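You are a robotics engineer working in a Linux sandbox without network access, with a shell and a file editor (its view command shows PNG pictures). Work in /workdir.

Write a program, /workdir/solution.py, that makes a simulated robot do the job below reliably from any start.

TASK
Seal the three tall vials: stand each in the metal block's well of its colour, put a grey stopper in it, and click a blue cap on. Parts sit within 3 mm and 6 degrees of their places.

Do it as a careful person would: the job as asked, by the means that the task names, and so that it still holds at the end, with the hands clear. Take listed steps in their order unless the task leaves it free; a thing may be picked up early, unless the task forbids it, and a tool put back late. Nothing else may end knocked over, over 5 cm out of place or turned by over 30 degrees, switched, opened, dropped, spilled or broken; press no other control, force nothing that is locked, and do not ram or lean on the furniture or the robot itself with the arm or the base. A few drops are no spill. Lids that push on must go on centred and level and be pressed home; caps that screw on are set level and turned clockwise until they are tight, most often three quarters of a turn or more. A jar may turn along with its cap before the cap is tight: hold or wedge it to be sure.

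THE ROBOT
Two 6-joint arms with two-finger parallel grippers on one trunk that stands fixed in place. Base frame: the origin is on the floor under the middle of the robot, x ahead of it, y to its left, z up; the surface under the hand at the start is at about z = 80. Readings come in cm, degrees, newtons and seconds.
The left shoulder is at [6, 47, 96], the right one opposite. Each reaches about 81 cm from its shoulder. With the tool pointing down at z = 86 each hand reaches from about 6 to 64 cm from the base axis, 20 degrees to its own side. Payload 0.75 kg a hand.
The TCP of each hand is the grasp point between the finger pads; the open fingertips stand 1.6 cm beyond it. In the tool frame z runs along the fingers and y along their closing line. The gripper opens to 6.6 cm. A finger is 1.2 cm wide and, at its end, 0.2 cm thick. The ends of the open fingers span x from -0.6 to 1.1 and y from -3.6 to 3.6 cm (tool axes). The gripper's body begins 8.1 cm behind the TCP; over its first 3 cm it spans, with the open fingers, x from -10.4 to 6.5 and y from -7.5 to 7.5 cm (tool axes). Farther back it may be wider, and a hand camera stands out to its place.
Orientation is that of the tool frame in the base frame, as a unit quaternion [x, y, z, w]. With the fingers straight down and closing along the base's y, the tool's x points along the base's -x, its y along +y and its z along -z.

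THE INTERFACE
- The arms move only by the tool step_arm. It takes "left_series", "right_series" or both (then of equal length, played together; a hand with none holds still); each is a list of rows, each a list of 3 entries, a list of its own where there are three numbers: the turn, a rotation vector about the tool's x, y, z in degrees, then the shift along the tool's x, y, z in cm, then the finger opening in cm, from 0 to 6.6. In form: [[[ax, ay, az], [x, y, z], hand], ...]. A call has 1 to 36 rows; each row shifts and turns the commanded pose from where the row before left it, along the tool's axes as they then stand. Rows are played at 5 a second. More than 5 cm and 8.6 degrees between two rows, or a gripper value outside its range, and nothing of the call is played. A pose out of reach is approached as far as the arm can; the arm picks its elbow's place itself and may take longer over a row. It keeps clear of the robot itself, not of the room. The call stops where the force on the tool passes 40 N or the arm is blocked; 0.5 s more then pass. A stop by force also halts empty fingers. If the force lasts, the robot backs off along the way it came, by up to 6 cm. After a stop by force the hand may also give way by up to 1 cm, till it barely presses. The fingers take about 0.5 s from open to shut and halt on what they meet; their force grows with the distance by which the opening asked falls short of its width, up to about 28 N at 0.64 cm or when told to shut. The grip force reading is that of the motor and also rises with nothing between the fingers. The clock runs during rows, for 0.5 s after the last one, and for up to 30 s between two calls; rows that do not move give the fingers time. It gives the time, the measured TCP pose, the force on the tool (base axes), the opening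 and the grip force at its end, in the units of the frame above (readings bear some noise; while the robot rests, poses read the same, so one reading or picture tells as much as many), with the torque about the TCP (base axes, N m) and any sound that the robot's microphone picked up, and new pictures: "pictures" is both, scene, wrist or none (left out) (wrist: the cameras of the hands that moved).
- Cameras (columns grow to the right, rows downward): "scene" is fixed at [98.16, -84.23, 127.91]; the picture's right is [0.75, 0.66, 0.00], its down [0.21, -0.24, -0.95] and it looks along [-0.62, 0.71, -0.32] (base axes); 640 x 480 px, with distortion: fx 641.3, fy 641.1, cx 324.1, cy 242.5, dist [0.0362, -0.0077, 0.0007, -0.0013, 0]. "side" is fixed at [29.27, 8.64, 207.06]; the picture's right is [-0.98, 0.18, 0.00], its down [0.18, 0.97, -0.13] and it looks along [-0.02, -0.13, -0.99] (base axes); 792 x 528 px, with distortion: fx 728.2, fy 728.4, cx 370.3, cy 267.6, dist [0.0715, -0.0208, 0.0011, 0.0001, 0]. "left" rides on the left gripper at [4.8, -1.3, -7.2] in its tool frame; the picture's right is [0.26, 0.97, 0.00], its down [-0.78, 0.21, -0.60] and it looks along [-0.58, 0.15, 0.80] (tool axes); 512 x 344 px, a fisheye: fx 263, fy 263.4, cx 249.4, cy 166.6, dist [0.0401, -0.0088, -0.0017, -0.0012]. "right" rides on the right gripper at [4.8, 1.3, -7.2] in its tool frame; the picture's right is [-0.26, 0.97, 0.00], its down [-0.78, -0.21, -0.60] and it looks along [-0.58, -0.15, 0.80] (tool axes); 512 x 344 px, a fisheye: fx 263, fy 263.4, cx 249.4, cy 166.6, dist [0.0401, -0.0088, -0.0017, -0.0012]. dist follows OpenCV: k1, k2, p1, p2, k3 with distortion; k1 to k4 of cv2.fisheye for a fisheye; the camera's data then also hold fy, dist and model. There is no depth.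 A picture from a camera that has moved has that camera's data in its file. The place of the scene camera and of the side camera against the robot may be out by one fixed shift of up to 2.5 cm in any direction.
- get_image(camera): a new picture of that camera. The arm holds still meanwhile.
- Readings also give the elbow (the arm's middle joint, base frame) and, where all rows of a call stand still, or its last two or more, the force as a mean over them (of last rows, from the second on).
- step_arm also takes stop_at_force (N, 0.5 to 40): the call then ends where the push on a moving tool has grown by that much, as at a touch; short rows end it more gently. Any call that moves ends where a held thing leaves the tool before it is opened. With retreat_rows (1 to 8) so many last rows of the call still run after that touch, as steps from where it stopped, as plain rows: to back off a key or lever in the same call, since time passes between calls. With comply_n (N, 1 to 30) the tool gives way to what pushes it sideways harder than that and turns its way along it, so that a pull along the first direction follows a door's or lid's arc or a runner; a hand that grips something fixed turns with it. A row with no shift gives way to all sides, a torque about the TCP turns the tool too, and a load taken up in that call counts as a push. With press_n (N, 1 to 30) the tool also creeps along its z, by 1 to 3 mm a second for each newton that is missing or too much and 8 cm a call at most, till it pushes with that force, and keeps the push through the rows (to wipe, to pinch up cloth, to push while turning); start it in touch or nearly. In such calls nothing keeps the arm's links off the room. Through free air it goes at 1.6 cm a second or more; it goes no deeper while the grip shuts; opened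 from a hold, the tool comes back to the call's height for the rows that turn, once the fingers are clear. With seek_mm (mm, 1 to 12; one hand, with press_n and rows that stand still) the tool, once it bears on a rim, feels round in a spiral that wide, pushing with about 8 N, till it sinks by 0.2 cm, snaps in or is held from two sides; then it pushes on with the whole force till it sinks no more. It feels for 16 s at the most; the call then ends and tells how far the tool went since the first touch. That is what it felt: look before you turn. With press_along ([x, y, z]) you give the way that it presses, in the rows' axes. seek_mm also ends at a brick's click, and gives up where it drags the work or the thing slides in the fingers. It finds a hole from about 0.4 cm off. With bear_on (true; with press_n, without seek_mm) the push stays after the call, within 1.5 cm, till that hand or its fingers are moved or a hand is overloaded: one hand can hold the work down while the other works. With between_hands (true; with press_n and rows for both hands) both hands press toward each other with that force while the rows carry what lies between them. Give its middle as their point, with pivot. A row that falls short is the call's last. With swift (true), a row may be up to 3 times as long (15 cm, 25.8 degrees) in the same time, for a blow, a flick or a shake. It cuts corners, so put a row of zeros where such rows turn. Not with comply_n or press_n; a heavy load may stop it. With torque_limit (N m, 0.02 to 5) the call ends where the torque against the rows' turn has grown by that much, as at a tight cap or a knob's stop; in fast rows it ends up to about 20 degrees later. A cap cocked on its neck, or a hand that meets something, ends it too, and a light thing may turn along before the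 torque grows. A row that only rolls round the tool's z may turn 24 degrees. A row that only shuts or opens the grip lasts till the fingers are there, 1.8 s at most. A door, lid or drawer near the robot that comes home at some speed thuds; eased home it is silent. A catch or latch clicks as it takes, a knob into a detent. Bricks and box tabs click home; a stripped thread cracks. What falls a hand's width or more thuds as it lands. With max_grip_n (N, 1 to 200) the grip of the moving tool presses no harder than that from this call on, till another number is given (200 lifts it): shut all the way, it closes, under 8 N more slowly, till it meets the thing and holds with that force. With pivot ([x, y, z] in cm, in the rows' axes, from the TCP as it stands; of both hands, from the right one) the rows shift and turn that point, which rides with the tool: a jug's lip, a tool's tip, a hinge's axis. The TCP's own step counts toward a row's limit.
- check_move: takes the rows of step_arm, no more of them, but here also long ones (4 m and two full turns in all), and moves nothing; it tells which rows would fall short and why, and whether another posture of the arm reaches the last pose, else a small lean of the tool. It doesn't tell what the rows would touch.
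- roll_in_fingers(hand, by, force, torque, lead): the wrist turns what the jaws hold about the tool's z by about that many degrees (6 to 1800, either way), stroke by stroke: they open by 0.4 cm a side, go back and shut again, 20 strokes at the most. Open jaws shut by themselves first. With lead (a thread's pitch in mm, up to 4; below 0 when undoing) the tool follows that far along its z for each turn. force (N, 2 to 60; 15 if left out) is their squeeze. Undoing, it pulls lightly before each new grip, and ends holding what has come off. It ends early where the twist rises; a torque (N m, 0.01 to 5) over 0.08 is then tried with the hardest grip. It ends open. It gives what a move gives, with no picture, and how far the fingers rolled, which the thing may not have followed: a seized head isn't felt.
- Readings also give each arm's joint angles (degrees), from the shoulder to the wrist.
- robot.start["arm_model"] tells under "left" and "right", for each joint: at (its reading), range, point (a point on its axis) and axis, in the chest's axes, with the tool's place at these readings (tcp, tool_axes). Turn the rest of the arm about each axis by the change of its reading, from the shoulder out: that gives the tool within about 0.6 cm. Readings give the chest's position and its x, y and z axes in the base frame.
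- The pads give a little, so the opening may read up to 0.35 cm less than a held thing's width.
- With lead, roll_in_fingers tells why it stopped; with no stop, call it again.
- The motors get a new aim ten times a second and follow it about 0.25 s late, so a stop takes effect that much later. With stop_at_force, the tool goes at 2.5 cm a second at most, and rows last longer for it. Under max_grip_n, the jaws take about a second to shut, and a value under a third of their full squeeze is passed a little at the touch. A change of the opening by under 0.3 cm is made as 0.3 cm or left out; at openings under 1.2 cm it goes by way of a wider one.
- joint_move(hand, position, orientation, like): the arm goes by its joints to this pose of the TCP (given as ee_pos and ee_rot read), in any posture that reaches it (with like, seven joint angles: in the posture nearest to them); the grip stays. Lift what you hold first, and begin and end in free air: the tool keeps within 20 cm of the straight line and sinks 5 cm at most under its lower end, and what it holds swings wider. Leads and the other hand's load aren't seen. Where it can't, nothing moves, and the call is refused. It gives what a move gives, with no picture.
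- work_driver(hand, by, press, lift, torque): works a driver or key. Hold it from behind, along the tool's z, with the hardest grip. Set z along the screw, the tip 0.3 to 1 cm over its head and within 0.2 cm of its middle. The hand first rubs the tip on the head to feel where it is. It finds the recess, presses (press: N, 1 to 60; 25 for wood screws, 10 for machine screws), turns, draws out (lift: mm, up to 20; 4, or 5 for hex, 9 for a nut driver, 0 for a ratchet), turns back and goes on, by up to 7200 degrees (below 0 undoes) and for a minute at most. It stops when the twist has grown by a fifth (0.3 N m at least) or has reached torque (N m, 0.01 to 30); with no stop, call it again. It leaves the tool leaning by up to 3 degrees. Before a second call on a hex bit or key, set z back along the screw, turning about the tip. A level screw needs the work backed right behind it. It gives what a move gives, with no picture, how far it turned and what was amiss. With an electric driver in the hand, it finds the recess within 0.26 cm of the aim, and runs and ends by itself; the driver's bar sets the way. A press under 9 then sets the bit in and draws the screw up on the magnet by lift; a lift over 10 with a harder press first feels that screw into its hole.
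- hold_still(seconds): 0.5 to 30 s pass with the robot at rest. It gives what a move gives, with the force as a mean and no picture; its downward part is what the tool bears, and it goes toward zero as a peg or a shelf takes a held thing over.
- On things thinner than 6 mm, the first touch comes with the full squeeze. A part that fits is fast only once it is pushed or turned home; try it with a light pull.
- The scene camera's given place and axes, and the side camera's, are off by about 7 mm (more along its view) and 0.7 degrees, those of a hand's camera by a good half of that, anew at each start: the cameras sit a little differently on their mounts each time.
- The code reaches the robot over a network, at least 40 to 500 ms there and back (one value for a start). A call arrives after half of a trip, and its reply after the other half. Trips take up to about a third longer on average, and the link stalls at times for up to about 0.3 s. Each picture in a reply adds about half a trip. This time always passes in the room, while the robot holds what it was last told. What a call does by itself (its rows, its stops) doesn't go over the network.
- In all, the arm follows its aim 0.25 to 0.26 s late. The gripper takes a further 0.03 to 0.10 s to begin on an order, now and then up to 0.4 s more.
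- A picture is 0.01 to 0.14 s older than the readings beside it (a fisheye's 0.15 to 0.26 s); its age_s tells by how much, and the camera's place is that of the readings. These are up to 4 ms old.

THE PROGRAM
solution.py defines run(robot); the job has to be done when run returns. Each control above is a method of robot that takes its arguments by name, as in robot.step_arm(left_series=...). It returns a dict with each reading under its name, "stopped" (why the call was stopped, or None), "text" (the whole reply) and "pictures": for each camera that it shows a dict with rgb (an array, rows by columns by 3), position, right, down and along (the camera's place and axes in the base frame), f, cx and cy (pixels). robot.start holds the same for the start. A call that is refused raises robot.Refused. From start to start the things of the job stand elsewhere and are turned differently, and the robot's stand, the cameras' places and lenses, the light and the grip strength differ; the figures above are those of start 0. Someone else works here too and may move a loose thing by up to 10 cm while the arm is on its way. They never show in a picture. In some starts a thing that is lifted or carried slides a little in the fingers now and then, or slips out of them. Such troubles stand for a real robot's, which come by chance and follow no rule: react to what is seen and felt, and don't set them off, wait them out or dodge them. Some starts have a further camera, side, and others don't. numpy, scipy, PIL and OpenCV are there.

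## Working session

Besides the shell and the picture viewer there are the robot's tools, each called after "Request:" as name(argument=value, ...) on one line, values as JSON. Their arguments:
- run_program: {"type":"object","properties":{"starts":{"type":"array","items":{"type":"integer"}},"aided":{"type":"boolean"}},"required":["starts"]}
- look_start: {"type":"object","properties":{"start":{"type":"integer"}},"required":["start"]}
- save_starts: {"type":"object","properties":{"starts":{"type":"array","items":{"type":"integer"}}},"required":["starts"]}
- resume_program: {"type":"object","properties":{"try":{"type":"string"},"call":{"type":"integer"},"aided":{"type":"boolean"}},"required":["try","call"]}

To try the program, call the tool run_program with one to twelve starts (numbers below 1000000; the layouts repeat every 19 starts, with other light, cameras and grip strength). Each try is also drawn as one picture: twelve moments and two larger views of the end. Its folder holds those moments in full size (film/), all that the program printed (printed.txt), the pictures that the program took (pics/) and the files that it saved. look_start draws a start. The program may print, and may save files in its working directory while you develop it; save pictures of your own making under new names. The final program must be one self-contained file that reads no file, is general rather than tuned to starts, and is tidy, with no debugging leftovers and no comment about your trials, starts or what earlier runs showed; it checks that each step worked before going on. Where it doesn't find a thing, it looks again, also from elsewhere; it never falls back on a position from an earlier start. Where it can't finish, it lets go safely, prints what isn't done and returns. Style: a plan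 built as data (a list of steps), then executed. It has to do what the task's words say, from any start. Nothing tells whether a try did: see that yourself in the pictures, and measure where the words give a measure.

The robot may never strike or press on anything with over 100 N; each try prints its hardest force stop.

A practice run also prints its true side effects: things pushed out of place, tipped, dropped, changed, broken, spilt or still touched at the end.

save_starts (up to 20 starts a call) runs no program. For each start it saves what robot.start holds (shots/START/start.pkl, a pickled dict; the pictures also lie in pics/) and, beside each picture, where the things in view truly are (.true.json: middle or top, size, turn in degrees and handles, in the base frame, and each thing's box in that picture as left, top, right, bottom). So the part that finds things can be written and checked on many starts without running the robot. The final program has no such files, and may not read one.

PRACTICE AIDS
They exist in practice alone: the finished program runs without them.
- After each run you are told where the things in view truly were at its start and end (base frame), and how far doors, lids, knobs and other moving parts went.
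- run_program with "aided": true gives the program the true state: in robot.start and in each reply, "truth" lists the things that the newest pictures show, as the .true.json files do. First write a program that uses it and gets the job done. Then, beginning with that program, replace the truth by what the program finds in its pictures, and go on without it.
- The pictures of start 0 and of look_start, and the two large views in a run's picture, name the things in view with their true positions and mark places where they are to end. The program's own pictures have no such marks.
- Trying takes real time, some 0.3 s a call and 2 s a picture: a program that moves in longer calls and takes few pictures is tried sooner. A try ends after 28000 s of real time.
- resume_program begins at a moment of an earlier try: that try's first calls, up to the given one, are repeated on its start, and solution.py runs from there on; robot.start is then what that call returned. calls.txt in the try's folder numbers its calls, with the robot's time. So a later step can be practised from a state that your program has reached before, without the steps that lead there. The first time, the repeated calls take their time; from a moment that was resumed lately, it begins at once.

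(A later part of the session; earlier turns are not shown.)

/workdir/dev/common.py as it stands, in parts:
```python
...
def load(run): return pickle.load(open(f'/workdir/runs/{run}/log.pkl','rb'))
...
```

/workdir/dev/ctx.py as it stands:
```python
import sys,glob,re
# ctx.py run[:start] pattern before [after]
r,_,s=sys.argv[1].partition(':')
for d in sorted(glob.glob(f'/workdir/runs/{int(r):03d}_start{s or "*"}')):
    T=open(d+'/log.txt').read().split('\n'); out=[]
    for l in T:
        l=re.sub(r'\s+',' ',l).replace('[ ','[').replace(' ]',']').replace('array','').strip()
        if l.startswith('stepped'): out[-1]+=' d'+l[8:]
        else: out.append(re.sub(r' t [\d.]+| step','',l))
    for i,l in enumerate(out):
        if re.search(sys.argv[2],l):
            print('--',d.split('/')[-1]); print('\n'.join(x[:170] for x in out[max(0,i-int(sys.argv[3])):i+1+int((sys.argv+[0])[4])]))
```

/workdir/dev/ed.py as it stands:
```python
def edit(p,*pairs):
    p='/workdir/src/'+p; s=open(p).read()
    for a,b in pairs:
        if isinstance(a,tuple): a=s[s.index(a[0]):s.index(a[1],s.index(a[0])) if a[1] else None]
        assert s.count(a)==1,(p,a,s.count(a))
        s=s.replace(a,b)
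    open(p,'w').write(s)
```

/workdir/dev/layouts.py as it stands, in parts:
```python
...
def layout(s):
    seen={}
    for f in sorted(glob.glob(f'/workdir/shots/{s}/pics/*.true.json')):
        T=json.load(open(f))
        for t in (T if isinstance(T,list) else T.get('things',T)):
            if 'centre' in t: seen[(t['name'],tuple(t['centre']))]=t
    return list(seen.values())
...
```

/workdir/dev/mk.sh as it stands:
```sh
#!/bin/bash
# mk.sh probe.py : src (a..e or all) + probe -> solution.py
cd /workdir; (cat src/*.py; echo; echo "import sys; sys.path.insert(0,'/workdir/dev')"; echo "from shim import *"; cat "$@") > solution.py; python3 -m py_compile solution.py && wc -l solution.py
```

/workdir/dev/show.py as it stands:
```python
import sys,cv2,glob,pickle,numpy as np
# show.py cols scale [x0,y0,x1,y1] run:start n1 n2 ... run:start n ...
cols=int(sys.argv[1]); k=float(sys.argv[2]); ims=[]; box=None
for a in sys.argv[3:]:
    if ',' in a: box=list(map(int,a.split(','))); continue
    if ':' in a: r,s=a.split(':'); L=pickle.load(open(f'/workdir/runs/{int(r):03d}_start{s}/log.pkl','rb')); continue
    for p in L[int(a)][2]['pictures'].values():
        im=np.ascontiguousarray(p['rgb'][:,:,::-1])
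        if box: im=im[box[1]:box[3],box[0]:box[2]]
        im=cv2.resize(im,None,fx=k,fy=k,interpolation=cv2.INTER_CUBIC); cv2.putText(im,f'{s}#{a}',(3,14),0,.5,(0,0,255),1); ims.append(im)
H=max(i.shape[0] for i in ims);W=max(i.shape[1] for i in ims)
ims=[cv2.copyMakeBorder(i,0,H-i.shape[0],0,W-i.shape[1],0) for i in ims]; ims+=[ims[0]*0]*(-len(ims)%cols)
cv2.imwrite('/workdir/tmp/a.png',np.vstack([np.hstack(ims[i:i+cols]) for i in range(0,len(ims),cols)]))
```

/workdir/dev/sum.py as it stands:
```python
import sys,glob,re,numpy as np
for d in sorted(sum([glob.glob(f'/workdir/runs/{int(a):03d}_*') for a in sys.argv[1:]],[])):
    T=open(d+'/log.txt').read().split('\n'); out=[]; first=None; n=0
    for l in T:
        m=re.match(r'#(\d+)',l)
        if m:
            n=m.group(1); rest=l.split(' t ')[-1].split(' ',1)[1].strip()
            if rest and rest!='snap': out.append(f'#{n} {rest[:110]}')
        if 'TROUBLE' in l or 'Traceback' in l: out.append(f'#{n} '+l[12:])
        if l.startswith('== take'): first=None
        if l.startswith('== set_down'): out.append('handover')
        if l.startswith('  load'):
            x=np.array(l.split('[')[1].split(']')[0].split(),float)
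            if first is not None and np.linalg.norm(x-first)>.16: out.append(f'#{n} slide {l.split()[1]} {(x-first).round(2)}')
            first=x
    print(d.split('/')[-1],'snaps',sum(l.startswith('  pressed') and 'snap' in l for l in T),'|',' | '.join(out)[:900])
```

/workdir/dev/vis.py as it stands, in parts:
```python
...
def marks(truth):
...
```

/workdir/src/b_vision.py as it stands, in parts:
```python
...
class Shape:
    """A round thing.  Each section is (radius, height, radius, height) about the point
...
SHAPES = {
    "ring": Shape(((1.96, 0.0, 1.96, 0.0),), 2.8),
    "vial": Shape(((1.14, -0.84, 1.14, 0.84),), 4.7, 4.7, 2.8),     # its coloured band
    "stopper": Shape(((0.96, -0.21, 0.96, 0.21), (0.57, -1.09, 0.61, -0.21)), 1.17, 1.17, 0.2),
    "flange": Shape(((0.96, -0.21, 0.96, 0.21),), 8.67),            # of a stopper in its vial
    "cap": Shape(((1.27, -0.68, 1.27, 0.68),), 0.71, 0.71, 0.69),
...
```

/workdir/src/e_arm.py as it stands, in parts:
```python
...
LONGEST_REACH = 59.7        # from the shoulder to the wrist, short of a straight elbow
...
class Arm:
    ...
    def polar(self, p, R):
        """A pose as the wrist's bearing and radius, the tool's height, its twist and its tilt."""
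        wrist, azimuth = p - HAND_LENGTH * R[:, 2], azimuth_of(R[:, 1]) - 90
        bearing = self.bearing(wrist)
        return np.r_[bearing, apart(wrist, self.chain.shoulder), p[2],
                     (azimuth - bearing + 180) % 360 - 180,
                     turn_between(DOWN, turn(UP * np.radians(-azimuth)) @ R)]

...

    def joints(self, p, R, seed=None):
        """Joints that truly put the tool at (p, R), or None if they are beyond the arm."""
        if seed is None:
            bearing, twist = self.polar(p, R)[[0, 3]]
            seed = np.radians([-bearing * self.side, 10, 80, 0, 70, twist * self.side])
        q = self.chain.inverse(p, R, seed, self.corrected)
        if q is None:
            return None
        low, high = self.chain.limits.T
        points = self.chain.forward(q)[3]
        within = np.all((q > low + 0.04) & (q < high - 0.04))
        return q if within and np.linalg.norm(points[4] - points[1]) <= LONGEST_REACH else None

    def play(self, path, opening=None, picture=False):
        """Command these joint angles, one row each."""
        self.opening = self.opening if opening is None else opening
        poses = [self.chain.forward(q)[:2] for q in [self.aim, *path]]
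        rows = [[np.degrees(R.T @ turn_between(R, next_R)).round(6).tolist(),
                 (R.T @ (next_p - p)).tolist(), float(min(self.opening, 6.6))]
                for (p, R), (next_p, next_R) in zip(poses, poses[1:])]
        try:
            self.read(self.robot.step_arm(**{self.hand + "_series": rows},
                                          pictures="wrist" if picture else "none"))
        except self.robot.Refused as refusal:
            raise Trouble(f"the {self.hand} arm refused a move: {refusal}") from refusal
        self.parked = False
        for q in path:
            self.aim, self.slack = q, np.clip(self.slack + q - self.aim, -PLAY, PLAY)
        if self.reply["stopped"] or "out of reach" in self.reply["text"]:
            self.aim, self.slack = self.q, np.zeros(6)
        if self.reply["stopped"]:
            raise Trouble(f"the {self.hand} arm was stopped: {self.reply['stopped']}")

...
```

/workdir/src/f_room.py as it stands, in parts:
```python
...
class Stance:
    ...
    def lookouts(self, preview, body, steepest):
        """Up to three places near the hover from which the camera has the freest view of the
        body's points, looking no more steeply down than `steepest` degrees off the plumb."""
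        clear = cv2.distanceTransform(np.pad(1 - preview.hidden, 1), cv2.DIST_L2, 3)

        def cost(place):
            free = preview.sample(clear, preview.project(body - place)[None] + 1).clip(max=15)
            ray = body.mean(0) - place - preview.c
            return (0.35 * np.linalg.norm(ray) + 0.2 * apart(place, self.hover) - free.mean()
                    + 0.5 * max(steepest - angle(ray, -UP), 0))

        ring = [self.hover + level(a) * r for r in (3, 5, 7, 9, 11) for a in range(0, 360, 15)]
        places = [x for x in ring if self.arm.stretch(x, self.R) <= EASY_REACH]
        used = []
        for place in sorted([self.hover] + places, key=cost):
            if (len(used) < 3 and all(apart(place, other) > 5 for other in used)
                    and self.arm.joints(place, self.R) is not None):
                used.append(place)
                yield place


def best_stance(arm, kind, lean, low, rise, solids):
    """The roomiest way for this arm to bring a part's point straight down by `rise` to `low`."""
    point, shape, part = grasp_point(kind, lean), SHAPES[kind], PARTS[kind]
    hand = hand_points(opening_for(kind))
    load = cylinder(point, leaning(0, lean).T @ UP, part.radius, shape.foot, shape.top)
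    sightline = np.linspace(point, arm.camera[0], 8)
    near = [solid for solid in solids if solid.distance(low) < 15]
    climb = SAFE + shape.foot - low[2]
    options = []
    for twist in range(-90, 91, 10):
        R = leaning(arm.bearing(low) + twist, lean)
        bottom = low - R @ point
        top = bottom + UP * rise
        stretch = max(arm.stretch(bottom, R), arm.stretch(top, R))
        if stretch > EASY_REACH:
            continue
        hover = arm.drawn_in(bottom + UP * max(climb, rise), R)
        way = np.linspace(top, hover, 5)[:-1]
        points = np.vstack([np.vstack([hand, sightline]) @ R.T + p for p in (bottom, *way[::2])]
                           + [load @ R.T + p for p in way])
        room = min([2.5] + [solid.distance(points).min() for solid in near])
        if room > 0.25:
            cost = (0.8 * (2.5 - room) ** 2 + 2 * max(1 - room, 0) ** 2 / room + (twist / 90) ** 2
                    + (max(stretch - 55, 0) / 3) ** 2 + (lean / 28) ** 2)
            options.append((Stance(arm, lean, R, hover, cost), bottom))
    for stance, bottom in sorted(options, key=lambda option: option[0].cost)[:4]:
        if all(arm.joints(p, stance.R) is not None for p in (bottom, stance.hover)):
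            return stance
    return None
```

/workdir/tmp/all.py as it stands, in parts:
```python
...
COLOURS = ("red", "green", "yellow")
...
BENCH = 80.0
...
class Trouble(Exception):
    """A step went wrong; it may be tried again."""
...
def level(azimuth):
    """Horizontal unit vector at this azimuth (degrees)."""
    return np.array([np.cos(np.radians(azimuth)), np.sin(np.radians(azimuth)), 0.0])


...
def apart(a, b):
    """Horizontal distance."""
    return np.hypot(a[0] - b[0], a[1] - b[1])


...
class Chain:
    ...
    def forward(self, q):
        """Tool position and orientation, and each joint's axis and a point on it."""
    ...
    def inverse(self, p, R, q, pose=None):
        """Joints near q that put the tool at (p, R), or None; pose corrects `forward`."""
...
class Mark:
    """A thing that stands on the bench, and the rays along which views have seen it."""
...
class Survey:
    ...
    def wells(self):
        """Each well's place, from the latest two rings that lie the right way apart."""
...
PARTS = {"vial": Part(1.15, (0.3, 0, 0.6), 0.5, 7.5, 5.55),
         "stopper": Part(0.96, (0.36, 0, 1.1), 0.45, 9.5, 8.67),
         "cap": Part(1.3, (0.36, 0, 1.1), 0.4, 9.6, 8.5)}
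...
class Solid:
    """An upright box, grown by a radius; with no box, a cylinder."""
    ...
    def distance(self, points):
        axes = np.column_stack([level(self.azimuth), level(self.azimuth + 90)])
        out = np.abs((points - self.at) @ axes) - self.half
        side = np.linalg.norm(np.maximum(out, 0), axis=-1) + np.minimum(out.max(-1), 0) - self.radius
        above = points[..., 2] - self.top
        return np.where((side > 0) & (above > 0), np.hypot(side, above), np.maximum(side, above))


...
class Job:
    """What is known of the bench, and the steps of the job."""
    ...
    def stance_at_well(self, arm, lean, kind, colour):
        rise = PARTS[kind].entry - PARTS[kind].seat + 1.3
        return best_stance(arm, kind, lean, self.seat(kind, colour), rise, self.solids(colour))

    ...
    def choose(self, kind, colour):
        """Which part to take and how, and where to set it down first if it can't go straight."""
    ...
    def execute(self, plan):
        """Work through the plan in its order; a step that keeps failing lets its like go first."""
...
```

```bash
cd /workdir && python3 dev/sum.py 22; python3 dev/stats.py 22; python3 dev/ctx.py 22:42 "TROUBLE" 7 2 | cut -c1-130 | head -44; python3 - <<'E'
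import pickle
L=pickle.load(open('/workdir/runs/022_start47/log.pkl','rb')); last=None
for n,(a,b,r) in enumerate(L):
    for t in r.get('truth') or []:
        if t['name']=='vial holder' and (t['centre'],t['yaw'])!=last: last=(t['centre'],t['yaw']); print(n,last,r['left_ee_pos'])
E
```

```text
022_start41 snaps 3 | handover
022_start42 snaps 3 | #74 slide vial [0.18 0.   0.17] | #108 a place is out of reach | #117 a place is out of reach | #127 a place is out of reach | handover
022_start43 snaps 3 | handover
022_start44 snaps 3 | #319 the cap is no longer there
022_start45 snaps 3 | 
022_start46 snaps 3 | #154 slide vial [0.   0.   0.31]
022_start47 snaps 3 | 
022_start48 snaps 3 | 
vial 24 err mean [ 0.072 -0.035 -0.048] rms 0.136 max 0.24 settle rms 0.063 tries [ 0 23  1]
    022_start42 #79 2 [ 0.   -0.13  0.01]
stopper 24 err mean [ 0.105  0.008 -0.211] rms 0.138 max 0.23 settle rms 0.066 tries [ 0 24]
cap 24 err mean [ 0.019 -0.01  -0.061] rms 0.062 max 0.13 settle rms 0.061 tries [ 0 23  1]
    022_start42 #362 2 [-0.01 -0.04  0.04]
-- 022_start42
#104 l 16 [40.18, 19.98, 97.45] F [-2.8, 5.5, -0.4] w 3.8 0.1
#105 l 2 P [40.3, 19.82, 97.53] F [-2.6, 2.2, 0.2] w 3.8 0.2
fix vial [48.95 21.2 84.7] fit-fix [0.06 -0.01 -0.05] 0.92 0.92 0.34 fix-true (([-0.55, -0.1 , 0.05]), 0)
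#106 l 4 [48.85, 22.16, 97.69] F [-6.7, 2.9, -0.7] w 3.8 0.1
#107 l 6 [49.62, 22.05, 90.92] F [1.0, -0.1, 3.2] w 3.8 0.0 d[0.04 -0.29 0.15]
#108 l 2 P [49.62, 22.06, 90.9] F [1.0, -0.2, 2.6] w 3.8 0.1
fix vial [48.94 21.18 84.7] fit-fix [0.05 -0.03 -0.05] 0.64 0.85 0.24 fix-true (([-0.56, -0.12, 0.05]), 0)
!!! TROUBLE a place is out of reach
#109 l 5 [49.6, 21.88, 93.73] F [0.1, -0.4, -4.7] w 3.8 0.1 d[0.11 0. 0.17]
=== bring vial green
-- 022_start42
#113 l 7 [49.54, 22.13, 90.75] F [1.3, 0.1, 3.2] w 3.8 0.2 d[-0.01 -0.33 -0.02]
#114 l 2 P [49.54, 22.14, 90.7] F [0.3, -0.7, 3.4] w 3.8 0.0
fix vial [48.87 21.23 84.76] fit-fix [0.1 -0.07 -0.07] 0.67 0.80 0.25 fix-true (([-0.63, -0.07, 0.11]), 0)
#115 l 5 [49.6, 22.21, 89.4] F [2.1, -0.4, 2.3] w 3.8 0.1 d[0.06 -0.19 2.06]
#116 l 2 P [49.59, 22.29, 89.33] F [1.1, -0.1, 3.2] w 3.8 0.0
fix vial [48.86 21.2 84.75] fit-fix [0.13 -0.1 -0.12] 0.68 0.68 0.21 fix-true (([-0.64, -0.1 , 0.1]), 0)
#117 l 3 [49.27, 23.0, 87.86] F [1.8, 1.5, 2.6] w 3.8 0.1 d[-0.29 0.63 -1.1]
!!! TROUBLE a place is out of reach
#118 l 7 [49.52, 22.49, 91.84] F [0.3, -0.2, -4.7] w 3.8 0.0 d[0.4 -0.28 0.49]
#119 l 3 [49.11, 22.62, 93.67] F [6.1, -4.9, -4.2] w 3.8 0.1 d[0.01 -0.13 0.11]
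-- 022_start42
#123 l 6 [49.79, 22.25, 90.89] F [0.3, -0.4, 2.5] w 3.8 0.1 d[0.34 -0.02 0.15]
#124 l 2 P [49.78, 22.22, 90.8] F [-0.2, -0.5, 3.5] w 3.8 0.1
fix vial [48.89 21.27 84.69] fit-fix [0.09 -0.05 -0.1] 0.60 0.89 0.23 fix-true (([-0.61, -0.03, 0.04]), 0)
#125 l 5 [49.53, 22.14, 89.1] F [-0.9, -0.8, 2.8] w 3.8 0.0 d[0.11 -0.11 1.86]
#126 l 2 P [49.52, 22.14, 89.07] F [-0.3, -0.7, 3.4] w 3.8 0.1
fix vial [48.9 21.26 84.67] fit-fix [0.04 -0.02 -0.04] 0.68 0.68 0.28 fix-true (([-0.6 , -0.04, 0.02]), 0)
#127 l 3 [48.94, 22.25, 87.75] F [0.1, -1.4, 2.1] w 3.8 0.0 d[-0.65 -0.06 -1.01]
!!! TROUBLE a place is out of reach
#128 l 7 [49.22, 22.11, 91.58] F [-0.2, -0.4, -5.4] w 3.8 0.2 d[0.41 -0.01 0.37]
#129 l 3 [48.86, 22.05, 93.56] F [0.8, 0.4, -4.6] w 3.8 0.1 d[0.1 -0.01 0.02]
0 ([35.3, 25.0, 80.8], -102.0) [34.52, 7.43, 101.62]
147 ([35.0, 25.1, 80.8], -101.0) [39.1, 23.28, 89.47]
```

```bash
cd /workdir && python3 - <<'E'
import pickle,numpy as np
np.set_printoptions(suppress=True,precision=2,linewidth=200)
L=pickle.load(open('/workdir/runs/022_start42/log.pkl','rb'))
for n in range(104,130):
    a,b,r=L[n]; rows=b.get('left_series',[]); print(n,len(rows),np.sum([x[0] for x in rows],0),np.sum([x[1] for x in rows],0),r['left_ee_pos'],r['left_joint angles'])
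print(L[117][2]['text'][-400:]); print(L[0][2]['arm_model']['left']['range'])
E
grep -n "== take vial green\|= overlook" runs/022_start42/log.txt | sed -n 3,10p; grep "  err" runs/022_start42/log.txt;  python3 dev/ctx.py 22:47 "^#147 " 8 3 | cut -c1-150; python3 dev/show.py 3 1.0 22:47 143 145 147
```

```text
104 16 [ 19.29 -40.29  37.34] [-19.13 -29.62  16.37] [40.18, 19.98, 97.45] [41.8, -4.6, 0.0, 124.3, -26.0, 17.4, 41.8]
105 2 [0. 0. 0.] [0. 0. 0.] [40.3, 19.82, 97.53] [41.8, -4.5, 0.0, 124.1, -26.1, 16.9, 42.1]
106 4 [-0.16 -0.81  0.1 ] [-5.46  5.88  4.32] [48.85, 22.16, 97.69] [29.7, 4.9, 0.0, 112.5, 3.7, 16.5, 4.5]
107 6 [-0.82 -0.15 -0.14] [5.11 1.23 5.3 ] [49.62, 22.05, 90.92] [29.4, 13.2, 0.0, 116.7, 13.7, 3.2, -5.6]
108 2 [0. 0. 0.] [0. 0. 0.] [49.62, 22.06, 90.9] [29.4, 13.3, 0.0, 116.8, 14.0, 3.2, -5.7]
109 5 [0.56 0.13 0.06] [-3.45 -1.18 -2.69] [49.6, 21.88, 93.73] [29.6, 10.2, 0.0, 113.5, 4.0, 11.1, 4.4]
110 4 [ 0.43  0.83 -0.03] [ 3.8  -5.93 -6.98] [40.68, 19.62, 97.46] [41.5, -3.7, 0.0, 123.3, -25.2, 17.0, 41.0]
111 2 [0. 0. 0.] [0. 0. 0.] [40.63, 19.67, 97.46] [41.5, -3.7, 0.0, 123.4, -25.4, 17.0, 41.1]
112 4 [-0.21 -0.82  0.06] [-5.41  5.95  4.26] [48.8, 22.2, 97.85] [29.4, 4.7, 0.0, 112.5, 6.0, 16.9, 2.4]
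113 7 [-0.86 -0.16 -0.14] [5.22 1.33 5.39] [49.54, 22.13, 90.75] [29.4, 13.3, 0.0, 117.0, 16.3, 3.0, -8.3]
114 2 [0. 0. 0.] [0. 0. 0.] [49.54, 22.14, 90.7] [29.4, 13.4, 0.0, 117.1, 16.7, 2.9, -8.5]
115 5 [-0.14 -0.05  0.  ] [2.43 0.6  2.22] [49.6, 22.21, 89.4] [29.4, 15.1, 0.0, 117.4, 22.2, 1.2, -14.1]
116 2 [0. 0. 0.] [0. 0. 0.] [49.59, 22.29, 89.33] [29.4, 15.1, 0.0, 117.6, 22.4, 0.9, -14.3]
117 3 [-0.62  1.09  0.01] [1.53 0.7  0.58] [49.27, 23.0, 87.86] [29.1, 16.2, 0.0, 118.9, 22.0, -0.7, -14.4]
118 7 [ 1.24 -1.02  0.03] [-4.56 -1.51 -3.15] [49.52, 22.49, 91.84] [29.4, 11.8, 0.0, 115.3, -0.1, 8.2, 8.4]
119 3 [ 0.04 -0.02  0.02] [-0.24  0.41 -1.52] [49.11, 22.62, 93.67] [29.3, 9.0, 0.0, 115.7, 3.1, 9.8, 4.8]
120 4 [0.08 1.02 0.36] [ 2.9  -6.63 -6.13] [40.96, 19.91, 96.8] [41.5, -2.7, 0.0, 123.4, -29.7, 17.1, 44.8]
121 2 [0. 0. 0.] [0. 0. 0.] [40.94, 19.96, 96.79] [41.5, -2.8, 0.0, 123.4, -29.5, 17.3, 44.6]
122 4 [-0.21 -0.82  0.06] [-5.44  5.94  4.29] [48.93, 22.54, 97.11] [29.7, 5.3, 0.0, 113.1, 0.2, 15.9, 7.4]
123 6 [-0.6  -0.06 -0.14] [4.79 0.31 4.97] [49.79, 22.25, 90.89] [29.9, 13.4, 0.0, 116.3, -14.8, 3.9, 23.1]
124 2 [0. 0. 0.] [0. 0. 0.] [49.78, 22.22, 90.8] [29.9, 13.5, 0.0, 116.4, -15.9, 3.8, 24.0]
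125 5 [-0.91 -0.01 -0.01] [2.78 0.54 2.23] [49.53, 22.14, 89.1] [30.0, 15.4, 0.0, 117.2, -26.3, 1.6, 34.5]
126 2 [0. 0. 0.] [0. 0. 0.] [49.52, 22.14, 89.07] [30.0, 15.5, 0.0, 117.3, -26.4, 1.6, 34.5]
127 3 [ 0.06  0.95 -0.01] [1.48 0.38 0.56] [48.94, 22.25, 87.75] [30.0, 16.5, 0.0, 118.6, -26.8, -0.1, 34.6]
128 7 [ 0.12 -0.97  0.05] [-4.43 -1.05 -3.2 ] [49.22, 22.11, 91.58] [30.2, 12.1, 0.0, 115.3, -3.8, 8.3, 12.2]
129 3 [0.18 0.05 0.04] [-1.1  -0.42 -1.63] [48.86, 22.05, 93.56] [30.5, 9.4, 0.0, 114.7, -4.0, 11.6, 12.4]
3, 0.991, 0.001, 0.027]
right_contact_force: [1.6, 0.6, 0.4]
right_moment: [-0.07, -0.07, -0.03]
right_width: 3.8
right_grip_force: 0.1
right_joint angles: [-15.2, -45.7, 0.0, 130.6, 0.5, 92.0, -0.4]
right_elbow: [-10.7, -42.49, 121.23]
left joints allow a turn about the tool's z of: [280.0, -250.0]
chest position: [-0.02, 0.01, 96.0]
chest axes: [[1.0, 0.0, 0.0], [0.0, 1.0, 0.0], [0.0, 0.0, 1.0]]
[[-175.0, 175.0], [-104.0, 70.0], [0.0, 0.0], [2.0, 178.0], [-175.0, 175.0], [-105.0, 126.0], [-175.0, 175.0]]
187:== take vial green [49.04 21.27 84.7 ] left lean 45 twist 0 cost 2.6
188:= overlook left lean 45 twist 0 cost 2.6
202:== take vial green [49.04 21.27 84.7 ] left lean 45 twist 0 cost 2.6
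203:= overlook left lean 45 twist 0 cost 2.6
224:== take vial green [49.04 21.27 84.7 ] left lean 45 twist 0 cost 2.6
225:= overlook left lean 45 twist 0 cost 2.6
247:= overlook right lean 18 twist 0 cost 0.5
277:= overlook right lean 18 twist 0 cost 1.6
  err [ 1.37  0.13  0.43 -3.42  0.74 -4.42  0.   -0.11 -0.03  0.13  0.26 -0.07  0.03] [ 0.02  0.13  0.01 -0.03 -0.13 -0.08] [ 5.12 -0.95 -7.48]
  err [-0.21  0.14 -0.23 -0.06  2.77 -0.94 -0.01  0.03 -0.16 -0.14 -0.01  0.18  0.12] [ 0.    0.11  0.01  0.03  0.13 -0.05] [ 4.4   0.65 -6.6 ]
-- 022_start47
#142 l 2 [39.32, 23.17, 86.71] F [2.1, -0.2, 3.5] w 3.84 0.0 d[0.05 -0.02 0.05]
#143 l 2 [39.2, 23.23, 86.37] F [2.2, -0.2, 3.3] w 3.84 0.0 d[-0.06 0.03 0.02]
#144 l 2 [39.19, 23.23, 85.91] F [1.2, -0.1, 3.1] w 3.84 0.1 d[-0.02 0.01 -0.08]
lowered [-0.05 0.02 -0.08] 3.1
settled [-0.05 0.02 -0.08]
#145 l 3 [39.15, 23.21, 85.88] F [1.5, -0.3, 5.1] w 2.11 26.1
#146 l 2 P [39.15, 23.21, 85.88] F [1.3, 0.6, 4.7] w 2.11 26.0
load vial [0.22 0. 0.96] seen [0.37 -0.05 0.71] at [37.93 24.89 84.72] axis [0.01 0.01 1.] w 2.11 at-true (([-1.17, 0.59, 0.07]), 0)
#147 l 7 [39.1, 23.28, 89.47] F [-0.9, -0.8, -5.6] w 2.11 26.2 d[-0.01 0.03 0.12]
#148 l 7 [39.15, 23.29, 97.27] F [-1.5, -1.2, -5.6] w 2.11 26.1 d[0.13 -0.04 -0.07]
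== insert red
= overlook left lean 0 twist -10 cost 1.2Traceback (most recent call last):
  File "/workdir/dev/show.py", line 11, in <module>
    H=max(i.shape[0] for i in ims);W=max(i.shape[1] for i in ims)
ValueError: max() iterable argument is empty
```

```bash
cd /workdir && cat > dev/frames.py <<'E'
import sys,glob,re,numpy as np
np.set_printoptions(suppress=True,precision=2,linewidth=200)
vec=lambda s:np.array(re.findall(r'-?\d+\.?\d*',s)[:3],float)
for d in sorted(sum([glob.glob(f'/workdir/runs/{int(a):03d}_*') for a in sys.argv[1:]],[])):
    R={'l':[],'r':[]}; first=[]; new=False
    for l in open(d+'/log.txt'):
        if l.startswith('#'): h=l.split()[2]
        if l.startswith('= overlook'): new=True
        if l.startswith('  fix') and 'fix-true (' in l:
            R[h].append(vec(l.split('fix-true')[1]))
            if new: first.append(np.hypot(*vec(l.split('fit-fix')[1])[:2])); new=False
    print(d[-11:],*[f'{h} {np.mean(v,0)} +-{np.std(v,0)}' for h,v in R.items() if v])
E
python3 dev/frames.py 21 22; grep "  err" runs/022_start47/log.txt
```

```text
021_start30 l [ 0.21 -0.5   0.1 ] +-[0.12 0.09 0.06]
021_start33 l [ 0.13 -0.51  0.06] +-[0.09 0.1  0.04] r [-0.02 -0.4   0.07] +-[0.07 0.08 0.05]
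021_start35 l [ 0.05 -0.07  0.11] +-[0.05 0.07 0.07] r [-0.02 -0.07  0.02] +-[0.06 0.08 0.04]
021_start36 l [-0.25 -0.18  0.08] +-[0.08 0.06 0.05] r [-0.27 -0.16  0.08] +-[0.09 0.06 0.05]
021_start39 l [-0.89  0.11  0.13] +-[0.07 0.05 0.07] r [-0.83  0.03  0.07] +-[0.06 0.05 0.07]
021_start40 l [0.34 0.15 0.08] +-[0.04 0.07 0.05]
022_start41 l [ 0.93 -0.25  0.09] +-[0.01 0.02 0.03] r [ 0.77 -0.3   0.08] +-[0.05 0.07 0.05]
022_start42 l [-0.56 -0.05  0.06] +-[0.06 0.04 0.02] r [-0.63 -0.05  0.08] +-[0.07 0.05 0.05]
022_start43 l [ 0.45 -0.17  0.12] +-[0.06 0.09 0.07] r [ 0.43 -0.17  0.11] +-[0.03 0.05 0.06]
022_start44 l [-0.44 -0.1   0.1 ] +-[0.06 0.06 0.05]
022_start45 l [0.16 0.43 0.09] +-[0.06 0.1  0.06] r [0.24 0.42 0.11] +-[0.1  0.05 0.04]
022_start46 l [-0.07 -0.3   0.06] +-[0.05 0.06 0.04] r [-0.11 -0.31  0.1 ] +-[0.03 0.08 0.04]
022_start47 l [-0.93  0.6   0.07] +-[0.15 0.1  0.05] r [-0.69  0.62  0.09] +-[0.19 0.1  0.04]
022_start48 l [0.15 0.08 0.08] +-[0.07 0.06 0.04] r [0.23 0.01 0.12] +-[0.06 0.07 0.06]
  err [-0.93 -0.34  1.32  0.33  3.36 -2.18  0.04 -0.12 -0.21 -0.19  0.08 -0.15 -0.08] [ 0.02  0.11 -0.01  0.02  0.14  0.16] [ 4.8  -1.25 -7.26]
  err [ 0.26 -0.11  0.28  2.67 -0.76 -1.84  0.02 -0.06 -0.01 -0.03 -0.15 -0.09 -0.16] [ 0.06  0.07 -0.02 -0.02 -0.14  0.04] [ 5.23  1.38 -7.68]
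```

```bash
cd /workdir/dev && python3 - <<'E'
from ed import edit
edit('b_vision.py',('Shape(((0.96, -0.21, 0.96, 0.21), (0.57, -1.09, 0.61, -0.21))','Shape(((0.95, -0.2, 0.95, 0.2), (0.56, -1.08, 0.6, -0.2))'))
edit('e_arm.py',(('    def joints(self','    def play('),'''    def joints(self, p, R, seed):
        """Joints near the seed that truly put the tool at (p, R), or None."""
        q = self.chain.inverse(p, R, seed, self.corrected)
        if q is None:
            return None
        low, high = self.chain.limits.T
        points = self.chain.forward(q)[3]
        within = np.all((q > low + 0.04) & (q < high - 0.04))
        return q if within and np.linalg.norm(points[4] - points[1]) <= LONGEST_REACH else None

    def reaches(self, p, R):
        """Whether the arm can work at this pose; it steers badly with a straight wrist."""
        bearing, twist = self.polar(p, R)[[0, 3]] * self.side
        q = self.joints(p, R, np.radians([-bearing, 10, 80, 0, 70, twist]))
        return q is not None and q[4] > np.radians(17)

'''))
edit('f_room.py',('self.arm.joints(place, self.R) is not None','self.arm.reaches(place, self.R)'),
('[:4]:','[:8]:'),('arm.joints(p, stance.R) is not None','arm.reaches(p, stance.R)'))
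E
(python3 plan_test.py 0 1 2 3 4 5 6 7 8 9 > ../tmp/p1.txt &  python3 plan_test.py 10 11 12 13 14 15 16 17 18 > ../tmp/p2.txt; wait); cat ../tmp/p1.txt ../tmp/p2.txt
```

```text
0 vr:r18(0.4+1.6) vg:r25(1.5+1.9) vy:r10(0.5+1.3) sr:l18(0.4+0.4) sg:r10(0.1+0.2) sy:r0(0.0+0.2) cr:l18(0.4+0.4) cg:r10(0.1+0.3) cy:r0(0.0+0.2) 10s
1 vy:l18(0.4+1.8) vg:l18(0.4+1.6) vr:l10(0.1+1.8) sy:l18(0.5+1.5) sg:r10(0.1+0.1) sr:l10(0.1+0.8) cy:r18(0.5+0.6) cg:r10(0.1+0.1) cr:r0(0.0+0.0) 8s
2 vy:l0(0.0+1.2) vg:l0(0.0+1.3) vr:l0(0.0+1.3) sy:l10(1.0+0.2) sg:l10(0.1+0.2) sr:l25(1.2+0.9) cy:l0(0.0+0.1) cg:l0(0.0+0.1) cr:l10(0.4+0.2) 8s
3 vr:r30(1.1+2.8) vg:r18(0.4+2.1) vy:l10->[36.  0.] vy:r10(0.1+1.4) sr:r30(1.3+2.1) sg:r18(0.8+1.2) sy:r10(0.1+0.3) cr:r30(1.1+2.2) cg:r18(0.4+1.2) cy:r10(0.1+0.4) 8s
4 vy:r45(4.6+3.7) vg:l18->[34. -6.] vg:r18(0.4+1.6) vr:r18(0.5+1.6) sy:r25(1.2+1.6) sg:r18(0.4+0.5) sr:r10(0.1+0.1) cy:r30(2.2+1.5) cg:r18(0.6+0.5) cr:r10(0.1+0.1) 11s
5 vr:l18(0.4+1.8) vg:r18(0.4+1.6) vy:l0->[32.  2.] vy:r10(0.1+1.3) sr:l18(0.5+0.8) sg:r18(0.4+0.4) sy:r10(1.7+0.1) cr:l18(0.5+0.9) cg:r18(0.4+0.4) cy:r10(0.1+0.1) 12s
6 vy:l0(0.0+1.2) vg:l0(0.0+1.2) vr:l0(0.0+1.2) sy:l0(0.0+0.0) sg:l0(0.1+0.0) sr:l10(0.2+0.1) cy:l0(0.0+0.0) cg:l0(2.9+0.0) cr:l25(1.1+0.8) 8s
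7 vy:l18(0.4+1.6) vg:l0(0.3+1.9) vr:l0(0.0+1.2) sy:l18(0.6+0.5) sg:l10(0.8+0.1) sr:l0(0.0+0.0) cy:r18(0.5+0.4) cg:r25(0.8+1.3) cr:l0(0.0+0.0) 10s
8 vr:l10(0.1+1.3) vg:l0(0.0+1.2) vy:l0(0.0+1.2) sr:r30(1.7+1.4) sg:l10(0.2+0.1) sy:l10(0.2+0.1) cr:l10(0.5+0.1) cg:l0(0.0+0.0) cy:l0(0.0+0.0) 10s
9 vy:l10(0.1+1.3) vg:l0(0.0+1.2) vr:l0(0.0+1.2) sy:r10(0.1+0.2) sg:r18(0.4+1.0) sr:l10(0.6+0.1) cy:r10(0.1+0.2) cg:r30(2.4+1.3) cr:l10(0.7+0.1) 10s
10 vy:l0(0.2+1.2) vg:l0(0.0+1.2) vr:l0(0.0+1.2) sy:l10(0.2+0.1) sg:l0(0.0+0.0) sr:r35(1.6+2.5) cy:l18(0.5+0.4) cg:l25(4.9+0.9) cr:r35(1.7+2.9) 9s
11 vr:l10(0.1+1.3) vg:l10(0.3+1.3) vy:l0(0.0+1.2) sr:l10(0.1+0.1) sg:l0(0.0+0.0) sy:l30(1.8+1.1) cr:l10(0.1+0.1) cg:l0(1.4+0.0) cy:l30(2.8+1.2) 9s
12 vg:l18(0.4+2.3) vr:r18(0.4+1.6) vy:l18(0.4+1.6) sg:l25(0.8+1.3) sr:r18(0.4+0.5) sy:l18(0.4+0.5) cg:l25(0.8+1.4) cr:r18(0.4+0.5) cy:l18(0.4+0.5) 8s
13 vg:l18(0.4+1.7) vr:l10(0.1+1.3) vy:r10(0.3+1.3) sg:r18(0.5+0.5) sr:l10(0.1+0.1) sy:r10(1.8+0.1) cg:r18(0.4+0.5) cr:l10(0.1+0.1) cy:r10(0.1+0.1) 9s
14 vg:r25(0.8+2.0) vr:l18(0.4+1.9) vy:l10->[28. -4.] vy:r10(0.1+1.6) sg:r25(0.8+1.0) sr:l18(0.4+0.9) sy:r10(0.1+0.6) cg:r25(0.8+1.1) cr:l18(0.4+1.0) cy:r10(0.1+0.7) 11s
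15 vy:l18(0.4+2.0) vg:l10(0.1+1.8) vr:l10(0.1+1.3) sy:l25(0.8+1.1) sg:l18(1.0+0.5) sr:l10(0.1+0.2) cy:r40(2.1+2.5) cg:l18(1.0+0.6) cr:l10(0.1+0.2) 8s
16 vy:r40(2.1+3.8) vg:l35(1.6+2.9) vr:l25(0.8+2.3) sy:r40(2.1+2.7) sg:l35(2.0+3.0) sr:l25(0.9+1.3) cy:r40(2.8+2.7) cg:l35(1.8+3.2) cr:l25(0.8+1.4) 9s
17 vr:l18(0.4+2.0) vg:l10(0.1+1.4) vy:l0(0.0+1.3) sr:l18(0.4+1.2) sg:r25(1.1+1.4) sy:r18(0.4+0.5) cr:l25(1.2+1.0) cg:l10(0.6+0.5) cy:r18(0.4+0.6) 8s
18 vr:l18(0.4+2.2) vg:l10(0.1+1.4) vy:l0(0.0+1.2) sr:l25(0.8+0.9) sg:l10(0.2+0.4) sy:r10(0.1+0.8) cr:l25(1.4+0.9) cg:l10(0.1+0.4) cy:r18(0.4+0.5) 9s
```

```bash
cd /workdir/dev && cat layouts.py | head -20; python3 - <<'E'
from common import *
from layouts import layout
R={}; gaps={}
for s in range(19):
    T=[t for t in layout(s) if 'yaw' in t]; h=[t for t in T if t['name']=='stopper holder']; v=[t for t in T if t['name']=='vial holder']
    o=np.round((np.array(h[0]['centre'][:2])-[35,-13])/5)*5
    P=[]
    for t in T:
        n=t['name'].split()[-1]; n='holder' if 'holder' in t['name'] else n
        if n in('block','vial','stopper','cap'): R.setdefault(n,[]).append(np.r_[np.array(t['centre'][:2])-o,t['yaw']])
        if n in('vial','stopper','cap'): P.append((n,np.array(t['centre'])))
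    B=[Solid(np.array(t['centre']),200,0,(9,3) if 'block' in t['name'] else (8,2.5) if 'vial' in t['name'] else (8,2),t['yaw']) for t in T if 'holder' in t['name'] or 'block' in t['name']]
    b=R['block'][-1]
    print(s,o,'block',b,'min pair %.1f'%min(apart(a[1],b[1]) for a,b in combinations(P,2)),'to block/holders',np.array([min(x.distance(p[1]) for p in P) for x in B]))
for k,v in R.items(): v=np.array(v); print(k,v.min(0),v.max(0))
E
```

```text
import json,glob,numpy as np
def layout(s):
    seen={}
    for f in sorted(glob.glob(f'/workdir/shots/{s}/pics/*.true.json')):
        T=json.load(open(f))
        for t in (T if isinstance(T,list) else T.get('things',T)):
            if 'centre' in t: seen[(t['name'],tuple(t['centre']))]=t
    return list(seen.values())
if __name__=='__main__':
    names=set()
    for s in range(19):
        L=layout(s); names|={t['name'] for t in L}
        g=lambda k:' '.join('%d,%d'%tuple(np.round(t['centre'][:2]))+('/%d'%t['yaw'] if k in('block','holder') else '') for t in L if k in t['name'])
        print(s,'B',g('block'),'| V',g('headspace'),'| S',g('rubber'),'| C',g('snap'),'| H',g('holder'),'| bowl',g('bowl'),'| cloth',g('cloth'))
    print(names)
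0 [ 0. -5.] block [ 43.5   0.4 -79. ] min pair 6.4 to block/holders [6.85 5.05 6.3 ]
1 [10. -5.] block [28.8  2.8 16. ] min pair 5.8 to block/holders [3.63 4.8  4.5 ]
2 [ 5. 10.] block [ 41.    9.2 -97. ] min pair 4.2 to block/holders [5.23 4.6  4.29]
3 [ 10. -10.] block [  44.     1.7 -102. ] min pair 4.8 to block/holders [7.88 7.5  3.2 ]
4 [ 10. -10.] block [41.7  1.2  4. ] min pair 4.1 to block/holders [4.6 3.5 4.4]
5 [  5. -10.] block [  40.8    6.8 -105. ] min pair 5.0 to block/holders [4.41 4.5  1.8 ]
6 [ 0. 10.] block [ 40.5   8.3 -84. ] min pair 5.9 to block/holders [3.73 4.4  4.3 ]
7 [0. 0.] block [ 42.6   5.1 -93. ] min pair 5.0 to block/holders [3.65 4.12 2.8 ]
8 [0. 5.] block [ 42.3   6.4 105. ] min pair 4.7 to block/holders [3.07 3.8  4.61]
9 [5. 0.] block [ 32.    5.9 -91. ] min pair 5.3 to block/holders [4.22 5.39 1.46]
10 [10.  5.] block [ 30.7   7.9 -15. ] min pair 5.7 to block/holders [3.56 4.96 3.8 ]
11 [5. 5.] block [41.2 11.4 99. ] min pair 5.5 to block/holders [4.73 3.6  4.7 ]
12 [ 5. -5.] block [43.6  6.7 76. ] min pair 5.8 to block/holders [6.53 3.9  4.5 ]
13 [ 0. -5.] block [ 42.7   3.7 -86. ] min pair 4.4 to block/holders [4.39 4.4  1.8 ]
14 [ 5. -5.] block [  43.9    4.1 -102. ] min pair 5.2 to block/holders [8.39 4.9  7.7 ]
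15 [10.  5.] block [ 41.9   5.9 -97. ] min pair 5.9 to block/holders [3.27 3.5  3.7 ]
16 [15.  0.] block [ 43.1   4.8 -92. ] min pair 5.7 to block/holders [6.62 3.5  4.  ]
17 [0. 0.] block [ 43.3   3.2 177. ] min pair 5.3 to block/holders [3.24 5.5  3.31]
18 [0. 0.] block [ 41.1   1.5 167. ] min pair 6.7 to block/holders [4.41 3.1  4.57]
block [  28.8    0.4 -105. ] [ 44.   11.4 177. ]
vial [  21.    -8.6 -178. ] [ 43.5  38.1 175. ]
stopper [  20.6  -22.8 -171. ] [ 43.5  21.1 169. ]
cap [  21.8  -22.6 -169. ] [ 43.7  20.2 180. ]
```

```bash
cd /workdir/dev && cat > plan_rand.py <<'E'
from common import *
import time
class Rb: start=pickle.load(open('/workdir/shots/0/start.pkl','rb'))
def fake(seed,gap=4.1):
    g=np.random.default_rng(seed); job=Job(Rb); o=np.array([g.choice([0,5,10,15],p=[.35,.3,.27,.08]),g.choice([-10,-5,0,5,10]),0.])
    b=o+[g.uniform(40,44) if g.random()<.75 else g.uniform(28,40),g.uniform(0,11.5),0]; yaw=g.choice([90,-90,0,180],p=[.36,.36,.14,.14])+g.uniform(-16,16); u=level(yaw)
    L=[('ring',k,b+u*s) for s,k in zip((-5.6,0,5.6),COLOURS)]
    H=[(o+[35,-13,0],'small hole'),(o+[31.5,25,0],'large hole')]
    for c,k in H: L+=[(k,'dark',c+level(90)*s) for s in(-5.6,0,5.6)]
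    B=[Solid(b,200,1.5,(9,3),yaw),Solid(H[0][0],200,1.0,(8,2),90),Solid(H[1][0],200,0,(8,2.5),90)]; P=[]
    for k,col,lo,hi in[('vial',c,-9,38) for c in COLOURS]+[('stopper','grey',-23,21)]*3+[('cap','blue',-23,21)]*3:
        while 1:
            p=o+[g.uniform(20.5,43.7),g.uniform(lo,hi),0]
            if all(x.distance(p)>1.5 for x in B) and all(apart(p,q)>gap for q in P): break
        P.append(p); L.append((k,col,p))
    for k,col,x in L: job.survey.marks.append(Mark(k,col,np.r_[x[:2],BENCH+SHAPES[k].height],{1:1,2:2,3:3},4))
    job.wells=job.survey.wells(); return job,o,b,yaw
if __name__=='__main__':
  gap=float(sys.argv[3]) if len(sys.argv)>3 else 4.1
  for s in range(int(sys.argv[1]),int(sys.argv[2])):
    job,o,b,yaw=fake(s,gap); out=[]; worst=0; hand=0
    def bring(kind,c):
        global worst,hand
        for _ in range(4):
            m,st,spot=job.choose(kind,c); m.gone=True; worst=max(worst,st.cost)
            if spot is None:
                worst=max(worst,job.stance_at_well(st.arm,st.lean,kind,c).cost); job.filled[c].append(kind); return
            hand+=1; job.survey.marks.append(Mark(kind,m.colour,spot,belief=4))
        raise Trouble('loop')
    def attempt(f,*a):
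        try: bring(*a)
        except Trouble as e: out.append(a[0][0]+a[1][0]+('L' if 'loop' in str(e) else ''))
    job.attempt=attempt
    order=sorted(COLOURS,key=lambda c:-min(apart(job.wells[c],a.chain.shoulder) for a in job.arms))
    job.execute([(k,c) for k in PARTS for c in order])
    n=sum(map(len,job.filled.values()))
    print(s,'OK' if n==9 and not out else 'late' if n==9 else 'FAIL',n,o[:2],b[:2],'%.0f'%yaw,'far %.1f'%min(apart(job.wells[order[0]],a.chain.shoulder) for a in job.arms),'worst %.1f'%worst,'handovers',hand,*sorted(set(out)),flush=True)
E
(timeout 560 python3 plan_rand.py 0 45 > ../tmp/p1.txt &  timeout 560 python3 plan_rand.py 100 145 > ../tmp/p2.txt; wait); cat ../tmp/p1.txt ../tmp/p2.txt | awk '{c[$2]++} END{for(k in c) print k,c[k]}'; cat ../tmp/p1.txt ../tmp/p2.txt | grep -v " OK "; cat ../tmp/p?.txt | grep " OK " | sed 's/.*worst//' | sort -n | tail -8 | tr '\n' ';'
```

```text
OK 90
 4.3 handovers 0; 4.5 handovers 0; 4.5 handovers 0; 4.9 handovers 1; 5.1 handovers 0; 5.1 handovers 0; 5.4 handovers 0; 6.4 handovers 0;
```

```bash
cd /workdir/dev && (timeout 500 python3 plan_rand.py 200 240 2.8 > ../tmp/p1.txt &  timeout 500 python3 plan_rand.py 300 340 2.8 > ../tmp/p2.txt; wait); cat ../tmp/p1.txt ../tmp/p2.txt | awk '{c[$2]++} END{for(k in c) print k,c[k]}'; cat ../tmp/p1.txt ../tmp/p2.txt | grep -v " OK "; cat ../tmp/p?.txt | grep " OK " | sed 's/.*worst//' | sort -n | tail -8 | tr '\n' ';'; cd ..; dev/mk.sh dev/trace.py
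```

```text
OK 77
FAIL 3
314 FAIL 7 [15.  5.] [49.84  6.49] 82 far 63.1 worst 2.1 handovers 0 sg
328 FAIL 7 [15.  0.] [51.03  9.37] -91 far 62.3 worst 2.0 handovers 0 sg
330 FAIL 7 [ 15. -10.] [46.31 -0.17] 80 far 61.8 worst 9.0 handovers 0 sg
 4.0 handovers 0; 4.0 handovers 0; 4.0 handovers 1; 4.2 handovers 0; 4.2 handovers 0; 4.3 handovers 0; 4.4 handovers 0; 4.4 handovers 1;1627 solution.py
```

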